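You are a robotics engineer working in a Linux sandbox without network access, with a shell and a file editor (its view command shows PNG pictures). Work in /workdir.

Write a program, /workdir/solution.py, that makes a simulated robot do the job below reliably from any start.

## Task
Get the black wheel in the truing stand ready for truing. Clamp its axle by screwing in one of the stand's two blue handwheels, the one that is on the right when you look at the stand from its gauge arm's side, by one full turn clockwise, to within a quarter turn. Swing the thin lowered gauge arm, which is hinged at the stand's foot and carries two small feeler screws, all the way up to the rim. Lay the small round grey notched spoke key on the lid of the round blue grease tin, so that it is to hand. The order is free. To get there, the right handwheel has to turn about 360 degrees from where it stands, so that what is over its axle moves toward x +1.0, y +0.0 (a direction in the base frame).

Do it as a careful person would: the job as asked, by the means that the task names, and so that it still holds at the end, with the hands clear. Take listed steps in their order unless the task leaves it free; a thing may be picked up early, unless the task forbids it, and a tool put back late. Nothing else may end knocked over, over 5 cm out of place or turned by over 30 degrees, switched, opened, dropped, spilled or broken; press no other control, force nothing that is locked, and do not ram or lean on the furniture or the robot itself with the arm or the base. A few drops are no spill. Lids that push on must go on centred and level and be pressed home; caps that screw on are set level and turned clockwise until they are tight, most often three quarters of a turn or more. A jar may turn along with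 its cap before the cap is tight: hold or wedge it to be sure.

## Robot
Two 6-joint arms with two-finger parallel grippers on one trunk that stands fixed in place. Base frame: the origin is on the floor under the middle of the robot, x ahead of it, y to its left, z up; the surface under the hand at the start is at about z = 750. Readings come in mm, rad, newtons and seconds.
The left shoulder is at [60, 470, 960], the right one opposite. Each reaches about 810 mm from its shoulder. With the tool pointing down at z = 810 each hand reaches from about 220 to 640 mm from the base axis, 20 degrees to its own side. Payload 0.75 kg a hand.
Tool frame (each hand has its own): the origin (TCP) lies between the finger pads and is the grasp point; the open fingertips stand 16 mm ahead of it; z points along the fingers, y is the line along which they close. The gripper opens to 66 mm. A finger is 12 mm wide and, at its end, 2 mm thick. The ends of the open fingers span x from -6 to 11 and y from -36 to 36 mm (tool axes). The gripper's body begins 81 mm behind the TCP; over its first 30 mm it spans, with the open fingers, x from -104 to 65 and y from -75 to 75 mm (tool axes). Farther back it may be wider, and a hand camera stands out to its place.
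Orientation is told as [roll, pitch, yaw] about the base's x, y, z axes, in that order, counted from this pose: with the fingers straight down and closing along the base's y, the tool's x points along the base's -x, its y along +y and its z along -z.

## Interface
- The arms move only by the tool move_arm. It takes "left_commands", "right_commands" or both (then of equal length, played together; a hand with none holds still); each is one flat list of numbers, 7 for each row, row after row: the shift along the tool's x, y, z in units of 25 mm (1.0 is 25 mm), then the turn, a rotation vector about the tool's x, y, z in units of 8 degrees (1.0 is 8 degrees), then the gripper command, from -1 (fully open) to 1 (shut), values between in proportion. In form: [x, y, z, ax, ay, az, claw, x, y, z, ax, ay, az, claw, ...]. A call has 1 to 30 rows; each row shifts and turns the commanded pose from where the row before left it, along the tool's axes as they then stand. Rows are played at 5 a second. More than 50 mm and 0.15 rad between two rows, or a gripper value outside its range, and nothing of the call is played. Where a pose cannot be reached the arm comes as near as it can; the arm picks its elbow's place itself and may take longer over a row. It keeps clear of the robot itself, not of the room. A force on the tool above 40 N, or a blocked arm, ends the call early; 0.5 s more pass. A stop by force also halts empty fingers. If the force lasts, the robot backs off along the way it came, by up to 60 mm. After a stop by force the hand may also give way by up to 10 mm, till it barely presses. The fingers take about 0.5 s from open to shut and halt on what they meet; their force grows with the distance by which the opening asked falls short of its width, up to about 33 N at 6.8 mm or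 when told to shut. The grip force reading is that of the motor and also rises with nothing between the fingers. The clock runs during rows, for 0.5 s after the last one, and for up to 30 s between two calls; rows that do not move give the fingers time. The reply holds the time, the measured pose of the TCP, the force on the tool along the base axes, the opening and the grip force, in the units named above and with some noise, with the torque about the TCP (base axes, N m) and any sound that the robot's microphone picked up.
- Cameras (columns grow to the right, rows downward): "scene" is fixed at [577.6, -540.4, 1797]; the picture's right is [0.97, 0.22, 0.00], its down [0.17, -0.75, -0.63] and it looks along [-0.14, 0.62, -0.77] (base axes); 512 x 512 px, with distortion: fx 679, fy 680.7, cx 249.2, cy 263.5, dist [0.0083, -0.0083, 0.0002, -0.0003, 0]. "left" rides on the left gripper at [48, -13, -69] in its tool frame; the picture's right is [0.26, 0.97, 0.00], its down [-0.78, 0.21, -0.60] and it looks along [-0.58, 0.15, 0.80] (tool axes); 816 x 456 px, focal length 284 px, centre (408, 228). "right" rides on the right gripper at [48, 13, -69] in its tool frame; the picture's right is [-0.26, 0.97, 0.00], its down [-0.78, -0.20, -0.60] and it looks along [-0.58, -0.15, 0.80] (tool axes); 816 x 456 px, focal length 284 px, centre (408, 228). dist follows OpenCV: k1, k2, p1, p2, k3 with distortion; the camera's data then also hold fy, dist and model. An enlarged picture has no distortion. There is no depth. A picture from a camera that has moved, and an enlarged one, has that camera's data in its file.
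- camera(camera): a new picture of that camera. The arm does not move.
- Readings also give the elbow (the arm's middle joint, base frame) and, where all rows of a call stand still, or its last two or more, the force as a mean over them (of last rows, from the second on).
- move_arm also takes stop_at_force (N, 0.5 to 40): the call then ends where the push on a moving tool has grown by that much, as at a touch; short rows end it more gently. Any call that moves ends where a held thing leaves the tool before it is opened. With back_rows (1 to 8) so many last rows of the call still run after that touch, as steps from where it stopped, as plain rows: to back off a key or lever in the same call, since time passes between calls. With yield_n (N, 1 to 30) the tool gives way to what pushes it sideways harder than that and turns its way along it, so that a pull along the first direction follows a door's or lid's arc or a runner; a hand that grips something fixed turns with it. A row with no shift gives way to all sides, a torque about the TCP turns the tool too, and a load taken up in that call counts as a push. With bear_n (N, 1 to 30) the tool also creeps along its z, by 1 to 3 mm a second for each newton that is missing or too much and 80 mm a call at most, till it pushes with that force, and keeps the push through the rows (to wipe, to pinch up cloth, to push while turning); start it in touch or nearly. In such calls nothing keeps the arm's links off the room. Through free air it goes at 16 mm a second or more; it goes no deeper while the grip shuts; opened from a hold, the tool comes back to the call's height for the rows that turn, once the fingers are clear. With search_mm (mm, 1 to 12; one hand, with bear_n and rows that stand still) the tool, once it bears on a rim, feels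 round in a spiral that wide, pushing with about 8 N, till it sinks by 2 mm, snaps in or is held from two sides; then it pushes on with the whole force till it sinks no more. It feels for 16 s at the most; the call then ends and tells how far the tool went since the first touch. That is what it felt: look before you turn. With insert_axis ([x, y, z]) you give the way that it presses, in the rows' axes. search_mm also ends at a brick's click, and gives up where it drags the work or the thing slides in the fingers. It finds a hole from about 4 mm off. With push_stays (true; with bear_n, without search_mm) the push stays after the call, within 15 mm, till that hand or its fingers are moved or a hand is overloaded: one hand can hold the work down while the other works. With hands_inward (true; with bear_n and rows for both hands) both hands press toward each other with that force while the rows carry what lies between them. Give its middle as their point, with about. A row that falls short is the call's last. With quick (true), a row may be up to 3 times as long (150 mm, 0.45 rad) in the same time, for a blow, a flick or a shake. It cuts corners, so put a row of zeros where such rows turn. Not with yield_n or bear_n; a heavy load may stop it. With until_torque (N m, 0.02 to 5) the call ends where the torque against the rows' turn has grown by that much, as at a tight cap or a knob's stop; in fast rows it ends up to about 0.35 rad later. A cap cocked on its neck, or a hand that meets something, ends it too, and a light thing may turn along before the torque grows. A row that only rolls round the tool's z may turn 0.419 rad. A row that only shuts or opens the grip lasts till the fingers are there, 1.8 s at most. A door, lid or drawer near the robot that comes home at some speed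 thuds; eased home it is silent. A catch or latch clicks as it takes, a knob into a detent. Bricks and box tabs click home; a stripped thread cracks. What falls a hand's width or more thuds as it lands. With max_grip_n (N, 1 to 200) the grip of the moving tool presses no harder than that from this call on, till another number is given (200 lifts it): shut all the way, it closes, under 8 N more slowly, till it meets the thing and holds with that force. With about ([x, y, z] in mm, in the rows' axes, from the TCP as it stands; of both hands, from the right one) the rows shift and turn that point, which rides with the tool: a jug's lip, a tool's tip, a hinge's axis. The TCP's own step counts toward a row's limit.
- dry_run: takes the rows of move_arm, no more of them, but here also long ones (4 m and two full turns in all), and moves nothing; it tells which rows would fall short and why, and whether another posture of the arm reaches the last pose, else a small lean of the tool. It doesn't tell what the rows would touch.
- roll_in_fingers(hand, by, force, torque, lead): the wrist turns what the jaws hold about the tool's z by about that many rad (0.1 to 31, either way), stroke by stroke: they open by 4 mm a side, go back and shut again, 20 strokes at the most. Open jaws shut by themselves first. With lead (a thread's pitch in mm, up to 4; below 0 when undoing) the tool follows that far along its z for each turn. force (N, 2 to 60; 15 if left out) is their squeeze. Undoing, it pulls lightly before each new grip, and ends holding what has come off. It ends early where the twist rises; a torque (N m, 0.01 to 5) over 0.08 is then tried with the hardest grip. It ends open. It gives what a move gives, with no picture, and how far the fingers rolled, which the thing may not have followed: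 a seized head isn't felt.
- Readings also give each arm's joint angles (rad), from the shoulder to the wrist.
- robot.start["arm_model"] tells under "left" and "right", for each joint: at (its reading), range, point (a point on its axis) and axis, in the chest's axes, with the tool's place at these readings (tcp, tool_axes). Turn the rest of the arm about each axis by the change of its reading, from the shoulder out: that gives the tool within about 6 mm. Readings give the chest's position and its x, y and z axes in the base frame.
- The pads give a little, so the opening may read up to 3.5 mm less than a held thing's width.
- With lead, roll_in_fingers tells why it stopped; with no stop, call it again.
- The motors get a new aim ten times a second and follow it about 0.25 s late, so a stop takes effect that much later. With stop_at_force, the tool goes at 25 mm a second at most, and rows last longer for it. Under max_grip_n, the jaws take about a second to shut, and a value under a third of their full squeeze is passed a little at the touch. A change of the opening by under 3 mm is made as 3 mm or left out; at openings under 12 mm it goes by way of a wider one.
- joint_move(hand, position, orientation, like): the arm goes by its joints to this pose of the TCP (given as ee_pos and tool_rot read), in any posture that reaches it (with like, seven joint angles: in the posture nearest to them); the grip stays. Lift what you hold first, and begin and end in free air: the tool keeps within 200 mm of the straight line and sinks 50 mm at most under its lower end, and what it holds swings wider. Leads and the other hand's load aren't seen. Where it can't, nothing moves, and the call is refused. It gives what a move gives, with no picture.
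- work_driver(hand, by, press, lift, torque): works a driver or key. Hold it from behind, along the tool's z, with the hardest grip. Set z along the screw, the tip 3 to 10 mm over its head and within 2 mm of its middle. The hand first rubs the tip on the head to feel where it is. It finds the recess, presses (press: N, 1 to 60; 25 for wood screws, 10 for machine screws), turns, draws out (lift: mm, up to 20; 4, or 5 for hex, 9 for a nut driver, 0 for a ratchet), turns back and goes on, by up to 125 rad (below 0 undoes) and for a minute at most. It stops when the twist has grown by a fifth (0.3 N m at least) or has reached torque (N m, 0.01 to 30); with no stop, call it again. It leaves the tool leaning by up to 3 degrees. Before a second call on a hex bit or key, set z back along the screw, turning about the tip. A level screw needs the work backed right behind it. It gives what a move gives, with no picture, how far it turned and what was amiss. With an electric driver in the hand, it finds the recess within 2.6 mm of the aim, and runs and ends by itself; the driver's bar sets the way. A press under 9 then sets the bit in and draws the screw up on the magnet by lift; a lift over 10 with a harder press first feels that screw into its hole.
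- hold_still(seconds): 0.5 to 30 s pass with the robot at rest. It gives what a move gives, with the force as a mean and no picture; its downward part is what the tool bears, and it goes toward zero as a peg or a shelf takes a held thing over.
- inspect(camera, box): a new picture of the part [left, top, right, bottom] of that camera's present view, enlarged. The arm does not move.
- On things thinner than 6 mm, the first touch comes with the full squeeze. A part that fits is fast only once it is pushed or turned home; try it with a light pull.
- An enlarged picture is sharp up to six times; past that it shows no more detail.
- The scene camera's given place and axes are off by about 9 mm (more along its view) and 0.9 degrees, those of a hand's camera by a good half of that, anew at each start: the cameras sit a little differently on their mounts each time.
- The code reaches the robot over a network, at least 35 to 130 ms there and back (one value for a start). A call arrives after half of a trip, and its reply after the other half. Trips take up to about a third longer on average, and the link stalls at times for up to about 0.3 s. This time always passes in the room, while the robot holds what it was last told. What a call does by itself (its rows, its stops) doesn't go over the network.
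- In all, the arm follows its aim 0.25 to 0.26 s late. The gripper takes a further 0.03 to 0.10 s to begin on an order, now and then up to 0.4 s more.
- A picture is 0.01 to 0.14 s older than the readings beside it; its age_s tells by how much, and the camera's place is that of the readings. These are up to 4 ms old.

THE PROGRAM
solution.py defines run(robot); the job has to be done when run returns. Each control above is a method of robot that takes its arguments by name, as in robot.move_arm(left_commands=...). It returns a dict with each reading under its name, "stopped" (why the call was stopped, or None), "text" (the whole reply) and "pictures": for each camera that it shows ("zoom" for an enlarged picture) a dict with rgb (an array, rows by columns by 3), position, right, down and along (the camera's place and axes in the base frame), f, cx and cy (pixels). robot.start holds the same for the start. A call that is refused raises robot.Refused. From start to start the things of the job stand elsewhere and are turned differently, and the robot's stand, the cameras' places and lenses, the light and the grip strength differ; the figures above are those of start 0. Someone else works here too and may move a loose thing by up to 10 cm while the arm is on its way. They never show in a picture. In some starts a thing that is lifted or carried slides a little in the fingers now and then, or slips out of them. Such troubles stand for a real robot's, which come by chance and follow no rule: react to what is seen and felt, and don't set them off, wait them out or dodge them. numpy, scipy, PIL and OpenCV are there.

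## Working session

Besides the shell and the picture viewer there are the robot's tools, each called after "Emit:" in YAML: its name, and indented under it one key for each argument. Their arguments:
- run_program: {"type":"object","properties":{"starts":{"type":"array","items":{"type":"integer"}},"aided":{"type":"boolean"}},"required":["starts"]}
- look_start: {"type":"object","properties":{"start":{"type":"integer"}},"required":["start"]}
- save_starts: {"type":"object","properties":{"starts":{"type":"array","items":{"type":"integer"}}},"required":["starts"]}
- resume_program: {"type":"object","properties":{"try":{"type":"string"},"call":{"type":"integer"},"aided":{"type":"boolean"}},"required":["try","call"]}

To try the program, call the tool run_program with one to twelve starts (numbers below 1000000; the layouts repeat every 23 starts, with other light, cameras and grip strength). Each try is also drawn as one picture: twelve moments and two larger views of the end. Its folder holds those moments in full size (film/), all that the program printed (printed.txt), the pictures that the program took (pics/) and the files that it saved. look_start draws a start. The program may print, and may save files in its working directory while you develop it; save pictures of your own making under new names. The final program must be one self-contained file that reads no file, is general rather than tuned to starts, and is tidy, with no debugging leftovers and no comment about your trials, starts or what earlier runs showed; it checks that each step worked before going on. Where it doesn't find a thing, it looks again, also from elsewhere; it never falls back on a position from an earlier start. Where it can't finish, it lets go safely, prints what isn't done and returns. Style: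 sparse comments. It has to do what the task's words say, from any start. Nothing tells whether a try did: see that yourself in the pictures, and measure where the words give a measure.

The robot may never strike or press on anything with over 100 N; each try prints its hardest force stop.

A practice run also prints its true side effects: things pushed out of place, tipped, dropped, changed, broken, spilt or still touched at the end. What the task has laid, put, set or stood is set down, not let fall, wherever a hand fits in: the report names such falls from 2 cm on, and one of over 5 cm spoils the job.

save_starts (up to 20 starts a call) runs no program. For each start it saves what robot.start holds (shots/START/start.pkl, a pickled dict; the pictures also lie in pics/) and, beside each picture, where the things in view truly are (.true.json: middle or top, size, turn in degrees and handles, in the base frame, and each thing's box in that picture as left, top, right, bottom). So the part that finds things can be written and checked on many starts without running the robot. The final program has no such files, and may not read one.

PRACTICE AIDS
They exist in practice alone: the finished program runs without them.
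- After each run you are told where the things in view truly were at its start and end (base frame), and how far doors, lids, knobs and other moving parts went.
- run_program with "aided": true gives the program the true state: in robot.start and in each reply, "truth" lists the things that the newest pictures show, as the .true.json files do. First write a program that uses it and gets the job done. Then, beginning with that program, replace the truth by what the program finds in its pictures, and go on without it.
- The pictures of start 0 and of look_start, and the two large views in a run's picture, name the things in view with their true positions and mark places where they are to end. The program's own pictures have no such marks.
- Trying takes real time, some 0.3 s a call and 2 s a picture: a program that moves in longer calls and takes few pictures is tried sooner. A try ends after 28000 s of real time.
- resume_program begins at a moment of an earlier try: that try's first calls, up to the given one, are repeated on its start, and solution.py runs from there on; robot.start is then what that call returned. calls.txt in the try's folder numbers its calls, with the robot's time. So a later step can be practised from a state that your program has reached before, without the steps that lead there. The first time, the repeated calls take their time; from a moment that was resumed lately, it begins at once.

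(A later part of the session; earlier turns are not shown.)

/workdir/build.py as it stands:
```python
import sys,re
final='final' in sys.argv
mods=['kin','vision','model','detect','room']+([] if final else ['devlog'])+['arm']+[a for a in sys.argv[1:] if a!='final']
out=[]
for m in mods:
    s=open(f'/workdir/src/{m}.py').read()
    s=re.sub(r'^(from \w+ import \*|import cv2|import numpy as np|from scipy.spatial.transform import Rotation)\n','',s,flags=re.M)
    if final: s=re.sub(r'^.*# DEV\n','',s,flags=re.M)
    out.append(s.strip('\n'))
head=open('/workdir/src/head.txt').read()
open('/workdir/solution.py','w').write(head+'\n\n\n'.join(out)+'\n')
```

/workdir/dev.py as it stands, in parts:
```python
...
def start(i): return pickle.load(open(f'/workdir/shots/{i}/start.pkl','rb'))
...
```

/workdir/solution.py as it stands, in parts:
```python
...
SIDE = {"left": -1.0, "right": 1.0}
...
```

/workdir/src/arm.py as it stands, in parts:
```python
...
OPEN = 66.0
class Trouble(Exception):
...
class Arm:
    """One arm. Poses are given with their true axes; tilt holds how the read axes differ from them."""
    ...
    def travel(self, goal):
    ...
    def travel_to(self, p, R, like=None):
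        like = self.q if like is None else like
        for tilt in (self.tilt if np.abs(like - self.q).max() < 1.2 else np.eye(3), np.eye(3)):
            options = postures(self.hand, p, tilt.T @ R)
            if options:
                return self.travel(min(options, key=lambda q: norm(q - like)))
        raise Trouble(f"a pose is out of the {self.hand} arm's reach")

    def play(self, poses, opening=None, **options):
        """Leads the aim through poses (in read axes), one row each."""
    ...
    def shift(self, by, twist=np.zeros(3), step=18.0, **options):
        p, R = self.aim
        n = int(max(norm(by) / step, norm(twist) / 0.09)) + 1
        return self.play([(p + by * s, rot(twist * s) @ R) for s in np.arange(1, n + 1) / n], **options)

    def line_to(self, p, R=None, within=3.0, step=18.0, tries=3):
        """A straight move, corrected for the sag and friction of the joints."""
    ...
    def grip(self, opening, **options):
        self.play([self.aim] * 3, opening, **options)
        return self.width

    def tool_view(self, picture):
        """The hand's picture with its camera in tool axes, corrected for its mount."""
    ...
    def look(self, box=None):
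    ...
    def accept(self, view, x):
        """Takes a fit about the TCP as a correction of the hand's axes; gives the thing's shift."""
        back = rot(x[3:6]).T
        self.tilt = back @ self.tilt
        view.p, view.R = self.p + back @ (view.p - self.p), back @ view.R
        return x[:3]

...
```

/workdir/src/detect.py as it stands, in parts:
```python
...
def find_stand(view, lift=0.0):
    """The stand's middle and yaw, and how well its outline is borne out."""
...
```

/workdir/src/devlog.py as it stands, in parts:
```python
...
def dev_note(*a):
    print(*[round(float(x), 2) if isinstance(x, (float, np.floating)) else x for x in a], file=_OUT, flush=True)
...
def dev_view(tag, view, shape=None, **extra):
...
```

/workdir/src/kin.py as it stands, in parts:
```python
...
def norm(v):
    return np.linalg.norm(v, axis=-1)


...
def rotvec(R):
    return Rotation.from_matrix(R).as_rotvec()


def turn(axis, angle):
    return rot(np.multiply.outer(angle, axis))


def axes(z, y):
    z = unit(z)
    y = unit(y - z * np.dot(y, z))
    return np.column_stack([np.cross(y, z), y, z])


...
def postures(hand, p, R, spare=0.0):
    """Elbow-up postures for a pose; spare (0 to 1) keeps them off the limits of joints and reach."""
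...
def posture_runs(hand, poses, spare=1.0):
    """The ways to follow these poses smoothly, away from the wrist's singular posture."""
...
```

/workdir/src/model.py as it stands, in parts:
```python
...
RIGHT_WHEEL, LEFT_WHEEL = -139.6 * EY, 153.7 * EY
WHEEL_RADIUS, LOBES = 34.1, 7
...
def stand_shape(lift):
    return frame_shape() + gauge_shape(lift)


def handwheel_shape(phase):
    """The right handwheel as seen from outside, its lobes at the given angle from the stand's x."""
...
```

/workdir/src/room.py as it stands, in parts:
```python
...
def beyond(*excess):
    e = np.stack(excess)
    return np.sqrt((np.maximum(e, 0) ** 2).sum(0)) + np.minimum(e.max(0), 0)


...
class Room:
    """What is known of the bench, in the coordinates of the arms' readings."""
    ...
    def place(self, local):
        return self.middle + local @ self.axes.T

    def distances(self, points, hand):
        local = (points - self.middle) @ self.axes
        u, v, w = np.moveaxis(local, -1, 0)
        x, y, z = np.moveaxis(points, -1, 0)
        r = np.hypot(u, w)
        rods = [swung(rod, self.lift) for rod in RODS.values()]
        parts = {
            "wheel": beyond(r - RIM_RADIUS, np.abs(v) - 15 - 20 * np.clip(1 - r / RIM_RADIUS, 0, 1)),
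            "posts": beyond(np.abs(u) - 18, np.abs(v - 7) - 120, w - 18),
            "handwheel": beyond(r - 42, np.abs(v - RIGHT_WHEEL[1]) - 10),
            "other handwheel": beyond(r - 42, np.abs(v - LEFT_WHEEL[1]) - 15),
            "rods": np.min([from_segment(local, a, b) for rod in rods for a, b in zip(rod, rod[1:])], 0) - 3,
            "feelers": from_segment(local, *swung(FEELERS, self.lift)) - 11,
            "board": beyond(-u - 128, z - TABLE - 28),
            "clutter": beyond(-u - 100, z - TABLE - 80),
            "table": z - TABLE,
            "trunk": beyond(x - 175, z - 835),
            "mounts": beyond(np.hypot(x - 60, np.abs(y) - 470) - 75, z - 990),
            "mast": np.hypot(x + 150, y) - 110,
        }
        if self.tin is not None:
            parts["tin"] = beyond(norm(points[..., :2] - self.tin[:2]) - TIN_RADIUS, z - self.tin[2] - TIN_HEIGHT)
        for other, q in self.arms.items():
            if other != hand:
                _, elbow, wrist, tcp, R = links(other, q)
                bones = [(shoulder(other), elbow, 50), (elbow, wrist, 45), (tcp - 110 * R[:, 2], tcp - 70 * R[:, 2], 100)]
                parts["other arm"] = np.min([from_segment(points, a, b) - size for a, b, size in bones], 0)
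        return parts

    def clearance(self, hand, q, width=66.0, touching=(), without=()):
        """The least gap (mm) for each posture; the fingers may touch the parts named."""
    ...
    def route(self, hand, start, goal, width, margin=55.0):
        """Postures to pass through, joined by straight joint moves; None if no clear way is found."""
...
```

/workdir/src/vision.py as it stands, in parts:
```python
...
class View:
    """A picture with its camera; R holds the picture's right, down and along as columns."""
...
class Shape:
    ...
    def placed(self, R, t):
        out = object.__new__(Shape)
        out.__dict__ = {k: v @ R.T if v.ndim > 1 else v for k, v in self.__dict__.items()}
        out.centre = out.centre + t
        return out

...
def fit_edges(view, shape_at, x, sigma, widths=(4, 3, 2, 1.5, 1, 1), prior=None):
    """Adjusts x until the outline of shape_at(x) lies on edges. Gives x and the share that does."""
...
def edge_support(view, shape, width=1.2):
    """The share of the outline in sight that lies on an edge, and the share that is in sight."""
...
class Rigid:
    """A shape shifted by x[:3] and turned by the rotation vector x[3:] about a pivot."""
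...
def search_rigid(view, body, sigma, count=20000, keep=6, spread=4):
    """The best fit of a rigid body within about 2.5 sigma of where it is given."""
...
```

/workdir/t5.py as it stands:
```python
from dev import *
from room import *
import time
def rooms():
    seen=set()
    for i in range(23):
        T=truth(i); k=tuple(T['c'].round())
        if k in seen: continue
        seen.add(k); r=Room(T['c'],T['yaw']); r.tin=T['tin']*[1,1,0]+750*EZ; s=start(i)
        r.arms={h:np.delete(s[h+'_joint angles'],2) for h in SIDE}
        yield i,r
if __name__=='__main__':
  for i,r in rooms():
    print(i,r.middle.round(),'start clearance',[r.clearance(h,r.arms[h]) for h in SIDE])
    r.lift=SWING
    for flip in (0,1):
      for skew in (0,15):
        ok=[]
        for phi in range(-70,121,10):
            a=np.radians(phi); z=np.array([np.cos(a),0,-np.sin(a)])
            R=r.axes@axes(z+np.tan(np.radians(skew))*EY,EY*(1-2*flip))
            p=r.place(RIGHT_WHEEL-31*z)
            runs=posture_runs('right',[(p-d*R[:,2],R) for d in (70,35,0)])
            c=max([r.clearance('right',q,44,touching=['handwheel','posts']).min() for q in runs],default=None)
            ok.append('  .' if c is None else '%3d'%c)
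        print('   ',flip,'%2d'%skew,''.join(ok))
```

```bash
cd /workdir
python3 - <<'E'
s=open('src/room.py').read()
s=s.replace('''"mounts": beyond(np.hypot(x - 60, np.abs(y) - 470) - 75, z - 990),''','''"mounts": beyond(np.hypot(x - 60, np.abs(y) - 470) - np.where(z < 930, 70, 45), z - 990),''')
open('src/room.py','w').write(s)
E
cat > src/stand.py <<'E'
from arm import *

STROKE = np.radians(40)
PINCH_RADIUS, PINCH_OPENING = 38.0, 50.0


def stand_body(arm, shape):
    return Rigid(shape.placed(arm.room.axes, arm.room.middle), arm.p)


def locate_stand(arm, shift, angle):
    """Looks at the stand and corrects its place and the hand's axes. Gives the view, or None."""
    view = arm.look()
    body = stand_body(arm, stand_shape(arm.room.lift))
    x, support = search_rigid(view, body, [shift] * 3 + [angle] * 3)
    dev_view("stand", view, body(x), middle=arm.room.middle, yaw=arm.room.yaw, lift=arm.room.lift, tcp=arm.p, tilt=arm.tilt, R=arm.R, x=x)  # DEV
    dev_note("stand fit", x[:3], np.degrees(x[3:]), support, edge_support(view, body(x))[1])  # DEV
    if support < 0.45:
        return None
    arm.room.middle = arm.room.middle + arm.accept(view, x)
    dev_note("  middle", arm.room.middle, "tilt", np.degrees(rotvec(arm.tilt)))  # DEV
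    return view


def best_posture(room, hand, poses, like, width=OPEN, enough=70.0):
    """Of (cost, p, R) choices, the posture that is clear of everything and near to another one."""
    options = [(cost, q) for cost, p, R in poses for q in postures(hand, p, R, 0.3)]
    if not options:
        return []
    cost, q = (np.array(a) for a in zip(*options))
    gap = room.clearance(hand, q, width)
    score = np.minimum(gap, enough) - cost - 10 * norm(q - like)
    return [q[i] for i in np.argsort(-score) if gap[i] > 0.5 * enough]


def pinch_pose(room, angle, skew, flip, back=0.0):
    """The fingers astride the handwheel's rim; angle runs from the gauge arm's side up over the top."""
    spin = turn(EY, angle)
    R = room.axes @ spin @ turn(EZ, skew) @ axes(EX, flip * EY)
    return room.place(RIGHT_WHEEL - PINCH_RADIUS * spin[:, 0]) - back * R[:, 2], R


def plan_stroke(room):
    plans = []
    for first in np.radians(np.arange(-40, 91, 5)):
        for skew in np.radians([0, 6, 12]):
            for flip in (1, -1):
                poses = [pinch_pose(room, first, skew, flip, back) for back in (65, 30)]
                poses += [pinch_pose(room, first + STROKE * s, skew, flip) for s in np.linspace(0, 1, 5)]
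                poses += [pinch_pose(room, first + STROKE, skew, flip, back) for back in (25, 50)]
                for run in posture_runs("right", poses):
                    gap = room.clearance("right", run, PINCH_OPENING, touching=("handwheel", "posts")).min()
                    ease = 15 * min(np.abs(run[:, 4]).min(), 0.7) + 25 * min(run[:, 2].min(), 1.0)
                    plans.append((min(gap, 42) + ease - 60 * skew - 2 * norm(run[0, 3:]), gap, first, skew, flip, run[0]))
    plans = [plan for plan in plans if plan[1] > 20]
    if not plans:
        raise Trouble("the handwheel is out of reach")
    return max(plans, key=lambda plan: plan[0])[2:]


def handwheel_viewpoints(room, first, flip, like):
    poses = []
    for angle in first + np.radians([-10, 10, 30, 50]):
        for skew in np.radians([40, 50, 60]):
            R = pinch_pose(room, angle, skew, flip)[1]
            poses.append((0, room.place(RIGHT_WHEEL) - R @ [5, 0, 120], R))
    return best_posture(room, "right", poses, like)


def handwheel_phase(arm, view):
    """The angle of the handwheel's lobes, or None where they can't be made out."""
    room, fits = arm.room, []
    for phase in np.arange(12) * 2 * np.pi / LOBES / 12:
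        body = Rigid(handwheel_shape(phase).placed(room.axes, room.middle), room.place(RIGHT_WHEEL))
        x, support = fit_edges(view, body, np.zeros(6), [2, 2, 2, 0.04, 0.04, 0.04], (3, 2, 1.5, 1, 1))
        fits.append((support, phase - x[3:] @ room.axes[:, 1], body(x), x))
    support, phase, shape, x = max(fits, key=lambda fit: fit[0])
    dev_view("phase", view, shape)  # DEV
    dev_note("phase", np.degrees(phase), x[:3], np.array([100 * f[0] for f in fits]).round())  # DEV
    return phase if support > 0.4 else None


def stroke(arm, first, skew, flip, angle):
    room = arm.room
    arm.grip(PINCH_OPENING)
    arm.line_to(*pinch_pose(room, first, skew, flip, 25), within=2.5)
    arm.line_to(*pinch_pose(room, first, skew, flip), within=3, tries=2)
    held = 6 < arm.grip(0) < 22
    if held:
        axle, hub = room.axes[:, 1], room.place(RIGHT_WHEEL)
        p, R = arm.aim
        spins = turn(axle, np.linspace(0, angle, 9)[1:])
        arm.play([(hub + spin @ (arm.p - hub) + p - arm.p, spin @ R) for spin in spins])
    arm.grip(PINCH_OPENING)
    arm.shift(-50 * arm.R[:, 2], opening=PINCH_OPENING)
    arm.grip(OPEN)
    return held


def turn_handwheel(arm):
    room = arm.room
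    first, skew, flip, ready = plan_stroke(room)
    dev_note("stroke plan", np.degrees(first), np.degrees(skew), flip, ready)  # DEV
    viewpoint = handwheel_viewpoints(room, first, flip, ready)[0]
    arm.travel(viewpoint)
    view = locate_stand(arm, 13, 0.05)
    phase, turned = handwheel_phase(arm, view), 0.0
    period = 2 * np.pi / LOBES
    for _ in range(14):
        if turned > 2 * np.pi - 0.1:
            break
        arm.travel_to(*pinch_pose(room, first, skew, flip, 65), like=ready)
        locate_stand(arm, 5, 0.025)
        stroke(arm, first, skew, flip, min(STROKE, 2 * np.pi - turned))
        arm.travel(viewpoint)
        new = handwheel_phase(arm, locate_stand(arm, 5, 0.025))
        turned += (phase - new + 0.1) % period - 0.1
        phase = new
        dev_note("turned", np.degrees(turned))  # DEV
E
cat > src/main.py <<'E'
from stand import *


def run(robot):
    middle, yaw, support = find_stand(View(robot.start["pictures"]["scene"]))
    room = Room(middle, yaw)
    arms = {hand: Arm(robot, hand, room) for hand in SIDE}
    for hand, arm in arms.items():
        arm.tool_view(robot.start["pictures"][hand])
    turn_handwheel(arms["right"])
E
python3 build.py stand main; cat > t6.py <<'E'
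from t5 import *
from stand import *
for i,r in rooms():
    t=time.time()
    first,skew,flip,q=plan_stroke(r); vp=handwheel_viewpoints(r,first,flip,q)
    t1=time.time()
    rt=r.route('right',r.arms['right'],vp[0],66); r2=r.route('right',vp[0],q,66)
    print(i,np.degrees([first,skew]),flip,q,len(vp),vp[0],r.clearance('right',vp[0]),rt and len(rt),r2 and len(r2),'%.1f %.1f'%(t1-t,time.time()-t1))
E
python3 t6.py
```

```text
0 [-15.   0.] 1 [ 0.84  0.56  1.62  0.91 -1.19 -0.69] 22 [ 0.35  0.47  1.91 -0.38 -1.22  0.02] [65.93] 1 3 0.2 0.4
1 [-20.   0.] 1 [ 0.98  0.64  1.55  0.94 -1.36 -0.72] 20 [ 0.51  0.48  1.98 -0.22 -1.34 -0.16] [65.93] 1 3 0.2 0.5
3 [-10.   0.] 1 [ 0.68  0.31  1.94  0.79 -1.07 -0.55] 23 [ 0.1   0.35  2.03 -0.63 -1.24  0.24] [65.93] 1 3 0.2 0.5
5 [50.  0.] 1 [ 0.25 -0.6   1.89 -0.57  1.43  1.01] 17 [-1.08 -0.08  1.59  0.9   1.95 -0.  ] [68.81] 1 3 0.2 0.5
6 [-10.   0.] 1 [ 0.77  0.4   1.79  0.9  -1.08 -0.66] 23 [ 0.23  0.37  2.   -0.51 -1.18  0.17] [65.93] 1 3 0.2 0.4
7 [-30.   0.] 1 [ 0.87  0.87  1.3   0.76 -1.4  -0.66] 19 [ 0.44  0.71  1.67 -0.32 -1.41 -0.2 ] [65.93] 1 3 0.2 0.5
9 [-15.   0.] 1 [ 0.85  0.37  1.94  0.88 -1.28 -0.57] 22 [ 0.26  0.33  2.17 -0.45 -1.36  0.03] [65.93] 1 3 0.2 0.5
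10 [-25.   0.] 1 [ 0.67  0.7   1.55  0.65 -1.28 -0.49] 22 [ 0.2   0.68  1.66 -0.52 -1.37  0.03] [65.93] 1 3 0.1 0.4
15 [50.  0.] 1 [ 0.03 -0.5   1.83 -0.48  1.3   0.85] 18 [-1.04  0.09  1.39  0.92  1.94  0.05] [68.81] 3 3 0.2 0.8
18 [50.  0.] 1 [ 0.37 -0.45  1.8  -0.61  1.46  1.13] 18 [-0.93 -0.11  1.63  0.92  1.83  0.09] [68.81] 3 3 0.3 0.9
```

```bash
cd /workdir && ls -la . src && cat build.py
```

```text
.:
total 128
drwxr-xr-x  7 agent agent  4096 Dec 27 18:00 .
drwxr-xr-x 22 root  root   4096 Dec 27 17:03 ..
-rw-r--r--  1 agent agent  3257 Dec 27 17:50 ba.py
-rw-r--r--  1 agent agent   362 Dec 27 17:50 ba_cams.pkl
-rw-r--r--  1 agent agent   555 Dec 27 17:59 build.py
-rw-r--r--  1 agent agent  3466 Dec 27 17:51 dev.py
-rw-r--r--  1 agent agent   672 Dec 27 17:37 mont.py
-rw-r--r--  1 agent agent  1667 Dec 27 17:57 o1.txt
-rw-r--r--  1 agent agent  1666 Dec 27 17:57 o2.txt
drwxr-xr-x  2 agent agent  4096 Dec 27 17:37 pics
drwxr-xr-x  9 agent agent  4096 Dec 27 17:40 runs
drwxr-xr-x 42 agent agent  4096 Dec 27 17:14 shots
-rw-r--r--  1 agent agent 41686 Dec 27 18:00 solution.py
drwxr-xr-x  2 agent agent  4096 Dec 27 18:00 src
drwxr-xr-x  3 agent agent  4096 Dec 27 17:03 start0
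-rw-r--r--  1 agent agent   736 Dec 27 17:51 t1.py
-rw-r--r--  1 agent agent  2411 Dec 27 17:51 t2.py
-rw-r--r--  1 agent agent  2808 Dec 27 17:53 t3.py
-rw-r--r--  1 agent agent   598 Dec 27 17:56 t4.py
-rw-r--r--  1 agent agent  1072 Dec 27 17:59 t5.py
-rw-r--r--  1 agent agent   403 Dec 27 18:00 t6.py

src:
total 76
drwxr-xr-x 2 agent agent  4096 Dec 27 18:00 .
drwxr-xr-x 7 agent agent  4096 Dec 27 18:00 ..
-rw-r--r-- 1 agent agent  6178 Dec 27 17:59 arm.py
-rw-r--r-- 1 agent agent  4664 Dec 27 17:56 detect.py
-rw-r--r-- 1 agent agent  1288 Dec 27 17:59 devlog.py
-rw-r--r-- 1 agent agent  2499 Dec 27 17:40 exp1.py
-rw-r--r-- 1 agent agent   178 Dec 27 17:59 head.txt
-rw-r--r-- 1 agent agent  3234 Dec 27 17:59 kin.py
-rw-r--r-- 1 agent agent   326 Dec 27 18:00 main.py
-rw-r--r-- 1 agent agent  3223 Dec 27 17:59 model.py
-rw-r--r-- 1 agent agent  6272 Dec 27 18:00 room.py
-rw-r--r-- 1 agent agent  5401 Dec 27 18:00 stand.py
-rw-r--r-- 1 agent agent 11168 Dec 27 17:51 vision.py
import sys,re
final='final' in sys.argv
mods=['kin','vision','model','detect','room']+([] if final else ['devlog'])+['arm']+[a for a in sys.argv[1:] if a!='final']
out=[]
for m in mods:
    s=open(f'/workdir/src/{m}.py').read()
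    s=re.sub(r'^(from \w+ import \*|import cv2|import numpy as np|from scipy.spatial.transform import Rotation)\n','',s,flags=re.M)
    if final: s=re.sub(r'^.*# DEV\n','',s,flags=re.M)
    out.append(s.strip('\n'))
head=open('/workdir/src/head.txt').read()
open('/workdir/solution.py','w').write(head+'\n\n\n'.join(out)+'\n')
```

```bash
cd /workdir && cat src/head.txt src/kin.py src/vision.py src/model.py
```

```text
"""Readies the wheel in the truing stand: gauge arm up, axle clamped, spoke key on the grease tin."""
import cv2
import numpy as np
from scipy.spatial.transform import Rotation

import numpy as np
from scipy.spatial.transform import Rotation

EX, EY, EZ = np.eye(3)
DOWN = np.diag([-1.0, 1.0, -1.0])
SIDE = {"left": -1.0, "right": 1.0}
LIMITS = np.array([[-2.95, 2.95], [-1.75, 1.2], [0.1, 3.0], [-2.95, 2.95], [-1.8, 2.15], [-2.95, 2.95]])
UPPER_ARM, FOREARM, HAND = np.array([60.0, 0, 300]), 300.0, 200.0


def norm(v):
    return np.linalg.norm(v, axis=-1)


def unit(v):
    v = np.asarray(v, float)
    return v / norm(v)[..., None]


def rot(v):
    return Rotation.from_rotvec(v).as_matrix()


def rotvec(R):
    return Rotation.from_matrix(R).as_rotvec()


def turn(axis, angle):
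    return rot(np.multiply.outer(angle, axis))


def axes(z, y):
    z = unit(z)
    y = unit(y - z * np.dot(y, z))
    return np.column_stack([np.cross(y, z), y, z])


def heading(azimuth, dip):
    """Tool axes with the fingers dipping so far below level, and closing along a level line."""
    return turn(EZ, azimuth) @ turn(EY, np.pi / 2 + dip)


def shoulder(hand):
    return np.array([60.0, -470.0 * SIDE[hand], 960.0])


def links(hand, q):
    """Axes of the upper arm, elbow, wrist, TCP and tool axes, for one or many postures."""
    q, s = np.asarray(q).T, SIDE[hand]
    upper = turn(EZ, s * q[0]) @ turn(EY, q[1])
    fore = upper @ turn(EY, q[2])
    R = fore @ turn(EZ, s * q[3]) @ turn(EY, q[4]) @ turn(EZ, s * q[5])
    elbow = shoulder(hand) + upper @ UPPER_ARM
    wrist = elbow + FOREARM * fore[..., 2]
    return upper, elbow, wrist, wrist + HAND * R[..., 2], R


def tool_pose(hand, q):
    return links(hand, q)[3:]


def postures(hand, p, R, spare=0.0):
    """Elbow-up postures for a pose; spare (0 to 1) keeps them off the limits of joints and reach."""
    s, length, offset = SIDE[hand], norm(UPPER_ARM), np.arctan2(UPPER_ARM[0], UPPER_ARM[2])
    d = p - HAND * R[:, 2] - shoulder(hand)
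    reach = norm(d)
    if not 80 < reach < length + FOREARM - 3 - 22 * spare or norm(d[:2]) < 110 * spare:
        return []
    azimuth = np.arctan2(d[1], d[0])
    lift = np.arccos((length ** 2 + reach ** 2 - FOREARM ** 2) / (2 * length * reach))
    lean = np.arctan2(norm(d[:2]), d[2]) - lift - offset
    bend = np.pi + offset - np.arccos((length ** 2 + FOREARM ** 2 - reach ** 2) / (2 * length * FOREARM))
    M = (turn(EZ, azimuth) @ turn(EY, lean + bend)).T @ R
    out = []
    for f in (1, -1):
        q = np.array([s * azimuth, lean, bend, s * np.arctan2(f * M[1, 2], f * M[0, 2]),
                      f * np.arccos(np.clip(M[2, 2], -1, 1)), s * np.arctan2(f * M[2, 1], -f * M[2, 0])])
        room = spare * np.array([0.1, 0.1, 0.1, 0.35, 0.15, 0.35])
        if (q > LIMITS[:, 0] + room).all() and (q < LIMITS[:, 1] - room).all():
            out.append(q)
    return out


def posture_runs(hand, poses, spare=1.0):
    """The ways to follow these poses smoothly, away from the wrist's singular posture."""
    runs = [[q] for q in postures(hand, *poses[0], spare)]
    for pose in poses[1:]:
        if not runs:
            break
        options = postures(hand, *pose, spare)
        runs = [run + [q] for run in runs for q in options if q[4] * run[-1][4] > 0 and np.abs(q - run[-1]).max() < 0.9]
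    return [np.array(run) for run in runs if min(abs(q[4]) for q in run) > 0.35 * spare]
import cv2
import numpy as np
from kin import *


class View:
    """A picture with its camera; R holds the picture's right, down and along as columns."""

    def __init__(self, picture):
        self.rgb = np.ascontiguousarray(picture["rgb"])
        self.h, self.w = self.rgb.shape[:2]
        self.p = np.array(picture["position"], float)
        axes = np.column_stack([picture["right"], picture["down"], picture["along"]])
        self.R = Rotation.from_matrix(axes).as_matrix()
        self.f = np.array([picture["f"], picture.get("fy") or picture["f"]], float)
        self.c = np.array([picture["cx"], picture["cy"]], float)
        self.k = picture.get("dist")
        self.free = np.ones((self.h, self.w), bool)
        tone = np.sqrt(self.rgb.astype(np.float32) + 4)
        tone *= 11 / np.percentile(tone, 75)
        grey = tone.mean(2)
        self.tone = np.dstack([grey, 1.5 * (tone[..., 0] - tone[..., 2]), 2.5 * (tone[..., 1] - grey)])

    def distortion(self, xy):
        if self.k is None:
            return 1.0
        r2 = np.minimum((xy ** 2).sum(-1, keepdims=True), 2)
        return 1 + r2 * (self.k[0] + r2 * self.k[1])

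    def pixels(self, local):
        xy = local[..., :2] / np.maximum(local[..., 2:], 1)
        return xy * self.distortion(xy) * self.f + self.c

    def project(self, points):
        return self.pixels((np.asarray(points) - self.p) @ self.R)

    def ray(self, uv):
        xy = (np.asarray(uv, float) - self.c) / self.f
        xy = xy / self.distortion(xy)
        return unit(np.concatenate([xy, np.ones_like(xy[..., :1])], -1) @ self.R.T)

    def on_level(self, uv, z):
        d = self.ray(uv)
        return self.p + d * (z - self.p[2]) / np.minimum(d[..., 2:], -1e-3)

    def sees(self, uv):
        u, v = uv[..., 0], uv[..., 1]
        inside = (u > 2) & (u < self.w - 3) & (v > 2) & (v < self.h - 3)
        return inside & self.free[np.clip(v, 0, self.h - 1).astype(int), np.clip(u, 0, self.w - 1).astype(int)]

    def edge_maps(self, spread):
        """For 16 directions: how near a dark-to-light (or, less, any) edge of that direction is."""
        smooth = cv2.GaussianBlur(self.tone, (0, 0), 0.9)
        gx, gy = (cv2.Sobel(smooth, -1, a, 1 - a, scale=1 / 8) for a in (1, 0))
        power = (gx ** 2 + gy ** 2).sum(2)
        size = 2 * int(spread) + 1
        disc = cv2.getStructuringElement(cv2.MORPH_ELLIPSE, (size, size))
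        maps = []
        for a in np.arange(16) * np.pi / 8:
            g = gx * np.float32(np.cos(a)) + gy * np.float32(np.sin(a))
            along = (g ** 2).sum(2)
            e = along / (along + 0.12) * (along / (power + 1e-6)) ** 4 * np.where(g[..., 0] > 0, 1, 0.45)
            e = cv2.dilate(e.astype(np.float32) * self.free, disc)
            maps.append(cv2.GaussianBlur(e, (0, 0), max(0.6, 0.6 * spread)))
        maps = np.array(maps)
        maps -= 0.8 * maps.mean(0)
        return maps * self.free


def sample(image, uv):
    uv = np.asarray(uv, np.float32)
    flat = uv.reshape(-1, uv.shape[-2], 2)
    out = cv2.remap(image, flat[..., 0], flat[..., 1], cv2.INTER_LINEAR, borderMode=cv2.BORDER_REPLICATE)
    return out.reshape(uv.shape[:-1] + image.shape[2:])


class Shape:
    """Short pieces of swept convex sections, whose outlines are matched to edges."""

    CORNERS = 6

    def __init__(self, centre, tangent, section=None, radius=0.0, weight=1.0, outward=None):
        n = len(centre)
        self.centre, self.tangent = np.array(centre, float), unit(tangent) * np.ones((n, 1))
        section = np.zeros((n, 1, 3)) if section is None else np.asarray(section, float) * np.ones((n, 1, 1))
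        self.section = section[:, np.arange(self.CORNERS) % section.shape[1]]
        self.radius, self.weight = radius * np.ones(n), weight * np.ones(n)
        self.outward = np.zeros((n, 3)) if outward is None else outward * np.ones((n, 1))

    def __add__(self, other):
        both = object.__new__(Shape)
        both.__dict__ = {k: np.concatenate([v, other.__dict__[k]]) for k, v in self.__dict__.items()}
        return both

    def placed(self, R, t):
        out = object.__new__(Shape)
        out.__dict__ = {k: v @ R.T if v.ndim > 1 else v for k, v in self.__dict__.items()}
        out.centre = out.centre + t
        return out

    def outline(self, eye):
        """Outline points seen from eye, with their tangents, outward normals and weights."""
        across = unit(np.cross(self.tangent, self.centre - eye) + 1e-9)
        parts = []
        for n in (across, -across):
            corner = np.einsum("ikj,ij->ik", self.section, n).argmax(1)
            points = self.centre + self.section[np.arange(len(n)), corner] + self.radius[:, None] * n
            keep = (self.outward * n).sum(1) >= 0
            parts.append((points[keep], self.tangent[keep], n[keep], self.weight[keep]))
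        return [np.concatenate(x) for x in zip(*parts)]


def bar(path, step, **kind):
    centre, tangent = [], []
    path = np.array(path, float)
    for a, b in zip(path, path[1:]):
        n = max(1, round(np.linalg.norm(b - a) / step))
        centre += [a + (b - a) * (i + 0.5) / n for i in range(n)]
        tangent += [b - a] * n
    return Shape(centre, tangent, **kind)


def ring(middle, axis, radius, count, profile=((0, 0),), thickness=0.0, weight=1.0, side=0):
    """profile lists (radial, axial) corners; side keeps only the outer (1) or inner (-1) outline."""
    axis = unit(axis)
    a = unit(np.cross(axis, [0.6, 0, 0.8] if abs(axis[1]) > 0.5 else [0, 1, 0]))
    angle = (np.arange(count) + 0.5) * 2 * np.pi / count
    out = np.outer(np.cos(angle), a) + np.outer(np.sin(angle), np.cross(axis, a))
    section = np.stack([r * out + h * axis for r, h in profile], 1)
    return Shape(middle + radius * out, np.cross(axis, out), section, thickness, weight, side * out)


def image_outline(view, shape):
    """The outline in the picture: 3D points, pixels, pixel normals and weights of what is in sight."""
    points, tangent, normal, weight = shape.outline(view.p)
    uv = view.project(points)
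    t = unit(view.project(points + tangent) - uv + 1e-9)
    n = np.column_stack([t[:, 1], -t[:, 0]])
    n *= np.sign(((view.project(points + normal) - uv) * n).sum(1, keepdims=True))
    ahead = (points - view.p) @ view.R[:, 2] > 25
    return points[ahead], uv[ahead], n[ahead], weight[ahead]


def direction_bins(n):
    return np.round(np.arctan2(n[..., 1], n[..., 0]) * 8 / np.pi).astype(int) % 16


def map_score(maps, bins, uv, weight):
    h, w = maps.shape[1:]
    u, v = (uv[..., 0] + 0.5).astype(int), (uv[..., 1] + 0.5).astype(int)
    inside = (u >= 0) & (u < w) & (v >= 0) & (v < h)
    return (maps[bins, np.clip(v, 0, h - 1), np.clip(u, 0, w - 1)] * inside) @ weight


def edge_strength(view, uv, n, reach):
    """Edge strength (0 to 1) at offsets along each normal."""
    offsets = np.arange(-reach - 1, reach + 1.01, 0.5)
    t = np.column_stack([-n[:, 1], n[:, 0]])
    line = uv[:, None] + offsets[:, None] * n[:, None]
    profile = sum(sample(view.tone, line + s * t[:, None]) for s in (-2, -1, 0, 1, 2)) / 5
    g = (profile[:, 4:] - profile[:, :-4]) / 2
    power = (g ** 2).sum(2)
    peak = power / (cv2.dilate(power, np.ones((1, 5))) + 1e-6)
    return offsets[2:-2], power / (power + 0.1) * peak ** 3 * np.where(g[..., 0] > 0, 1, 0.5)


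def fit_edges(view, shape_at, x, sigma, widths=(4, 3, 2, 1.5, 1, 1), prior=None):
    """Adjusts x until the outline of shape_at(x) lies on edges. Gives x and the share that does."""
    x, sigma = np.array(x, float), np.array(sigma, float)
    prior = x.copy() if prior is None else prior
    for width in widths:
        points, uv, n, weight = image_outline(view, shape_at(x))
        weight = weight * view.sees(uv)
        if weight.sum() < 5:
            return x, 0.0
        offsets, strength = edge_strength(view, uv, n, int(2.5 * width) + 1)
        belief = strength * np.exp(-0.5 * (offsets / width) ** 2)
        total = belief.sum(1)
        shift = belief @ offsets / (total + 1e-6)
        J = shape_at.jacobian(view, x, points, n)
        w = weight * total / (total + 0.6) / (1 + width ** 2)
        H = J.T @ (J * w[:, None]) + np.diag(sigma ** -2)
        x = x + np.linalg.solve(H, J.T @ (w * shift) + (prior - x) / sigma ** 2)
    return x, edge_support(view, shape_at(x))[0]


def edge_support(view, shape, width=1.2):
    """The share of the outline in sight that lies on an edge, and the share that is in sight."""
    _, uv, n, weight = image_outline(view, shape)
    seen = weight * view.sees(uv)
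    if seen.sum() < 5:
        return 0.0, 0.0
    offsets, strength = edge_strength(view, uv, n, 3)
    best = (strength * np.exp(-0.5 * (offsets / width) ** 2)).max(1)
    return best @ seen / seen.sum(), seen.sum() / weight.sum()


class Rigid:
    """A shape shifted by x[:3] and turned by the rotation vector x[3:] about a pivot."""

    def __init__(self, shape, pivot):
        self.shape, self.pivot = shape, np.array(pivot, float)

    def motion(self, x):
        R = rot(x[3:6])
        return R, self.pivot - R @ self.pivot + R @ x[:3]

    def __call__(self, x):
        return self.shape.placed(*self.motion(x))

    def jacobian(self, view, x, points, n):
        uv = view.project(points)
        slope = np.column_stack([((view.project(points + e) - uv) * n).sum(1) for e in np.eye(3)])
        return np.hstack([slope, np.cross(points - self.pivot, slope)])


def search_rigid(view, body, sigma, count=20000, keep=6, spread=4):
    """The best fit of a rigid body within about 2.5 sigma of where it is given."""
    sigma = np.array(sigma, float)
    rng = np.random.default_rng(0)
    points, uv, n, weight = image_outline(view, body.shape)
    near = np.flatnonzero((np.abs(uv - [view.w / 2, view.h / 2]) < [view.w / 2 + 40, view.h / 2 + 40]).all(1))
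    if len(near) < 10:
        return np.zeros(6), 0.0
    near = rng.permutation(near)[:260]
    points, bins, weight = points[near] - body.pivot, direction_bins(n[near]), weight[near] / weight[near].sum()

    def score(maps, xs):
        out = []
        for part in np.array_split(xs, len(xs) // 2000 + 1):
            turn = rot(part[:, 3:]).transpose(0, 2, 1) @ view.R
            local = (points + part[:, None, :3]) @ turn + (body.pivot - view.p) @ view.R
            out.append(map_score(maps, bins, view.pixels(local.astype(np.float32)), weight))
        return np.concatenate(out) - 0.003 * ((xs / sigma) ** 2).sum(1)

    maps = view.edge_maps(spread)
    xs = rng.normal(size=(count, 6)) * sigma * 1.1
    xs = xs[np.argsort(-score(maps, xs))[:40]]
    for step, size in ((0.3, spread), (0.18, spread), (0.12, spread / 2), (0.06, spread / 2)):
        maps = maps if step != 0.12 else view.edge_maps(size)
        trials = xs[:, None] + rng.normal(size=(len(xs), 120, 6)) * sigma * step
        trials[:, 0] = xs
        scores = score(maps, trials.reshape(-1, 6)).reshape(len(xs), -1)
        xs = trials[np.arange(len(xs)), scores.argmax(1)][np.argsort(-scores.max(1))]
    fits = [fit_edges(view, body, x, sigma, prior=np.zeros(6)) for x in xs[:keep]]
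    return max(fits, key=lambda fit: fit[1] - 0.003 * ((fit[0] / sigma) ** 2).sum())
from vision import *

TABLE = 750.0
TIN_RADIUS, TIN_HEIGHT, LID_DEPTH = 60.0, 72.0, 4.0
KEY_RADIUS, KEY_BORE, KEY_HEIGHT = 17.5, 11.0, 7.0

# The stand's axes start at the wheel's middle: x away from the gauge arm, y along the axle to the left.
AXLE_HEIGHT, LEAN = 348.4, 0.048
RIM_RADIUS = 209.0
RIGHT_WHEEL, LEFT_WHEEL = -139.6 * EY, 153.7 * EY
WHEEL_RADIUS, LOBES = 34.1, 7
HINGE = np.array([-18.0, 17, -260])
SWING = np.radians(30.2)
RODS = {"right": np.array([[-18, -25, -260], [-86, -28, -282], [-241, -34, -224], [-261, -33.5, -186]]),
        "left": np.array([[-18, 59, -260], [-85, 54, -282], [-241, 34, -224], [-261, 33.5, -186]])}
FEELERS = np.array([[-261, -48.5, -186], [-261, 48.5, -186]])


def stand_axes(yaw):
    return rot(yaw * EZ) @ rot(LEAN * EX)


def swung(points, lift):
    return (points - HINGE) @ rot(lift * EY).T + HINGE


def rim_shape():
    profile = [(r, side * h) for r, h in ((0, 14.5), (-8, 14.5), (-12.7, 9.4)) for side in (1, -1)]
    return ring(np.zeros(3), EY, RIM_RADIUS, 72, profile)


def gauge_shape(lift):
    shape = bar(swung(RODS["left"], lift), 12, radius=2.2) + bar(swung(RODS["right"], lift), 12, radius=2.2)
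    for knob in swung(FEELERS, lift):
        shape += ring(knob, EY, 10, 10, [(0, 3.6), (0, -3.6)], side=1)
    return shape


def frame_shape():
    wheels = [ring(at, EY, WHEEL_RADIUS, 28, thickness=6.3, side=1) for at in (RIGHT_WHEEL, LEFT_WHEEL)]
    return rim_shape() + wheels[0] + wheels[1]


def stand_shape(lift):
    return frame_shape() + gauge_shape(lift)


def handwheel_shape(phase):
    """The right handwheel as seen from outside, its lobes at the given angle from the stand's x."""
    def rim(angle):
        radius = WHEEL_RADIUS + 1.7 * np.cos(LOBES * (angle - phase))
        return radius[:, None] * (np.outer(np.cos(angle), EX) + np.outer(np.sin(angle), EZ))

    angle = np.arange(56) * 2 * np.pi / 56
    shape = Shape(RIGHT_WHEEL + rim(angle), rim(angle + 0.01) - rim(angle), radius=6.3, outward=rim(angle))
    for a in phase + np.arange(LOBES) * 2 * np.pi / LOBES:
        shape += ring(RIGHT_WHEEL + [21.6 * np.cos(a), -3, 21.6 * np.sin(a)], EY, 7.1, 8, side=-1)
    return shape


def tin_shape(foot):
    top = foot + TIN_HEIGHT * EZ
    body = ring(top, EZ, TIN_RADIUS, 48, [(0, 0), (0, -TIN_HEIGHT)], side=1)
    return body + ring(top, EZ, TIN_RADIUS, 40, side=1, weight=0.6) + ring(top, EZ, 54, 40, side=-1, weight=0.6)


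def key_shape(foot):
    wall = KEY_RADIUS - KEY_BORE
    top = foot + KEY_HEIGHT * EZ
    body = ring(top, EZ, KEY_RADIUS, 36, [(0, 0), (0, -KEY_HEIGHT), (-wall, 0), (-wall, -KEY_HEIGHT)])
    return body + ring(top, EZ, KEY_RADIUS, 24, side=1, weight=0.6) + ring(top, EZ, KEY_BORE, 24, side=-1, weight=0.6)


def finger_corners(width, side):
    corners = np.array([[13.8, 14.8, -14], [8.2, 0, 16], [-2.1, 0, 16], [-19.6, 4.7, -34]])
    return (corners + width / 2 * EY) * [1, side, 1]


def finger_shape(width):
    parts = []
    for side in (1, -1):
        corners = finger_corners(width, side)
        for i, outward in enumerate(([1, 0, 0.3], [0, 0, 1], [-1, -side, 0])):
            parts.append(bar(corners[i:i + 2], 3, outward=np.array(outward, float)))
    return sum(parts[1:], parts[0])
```

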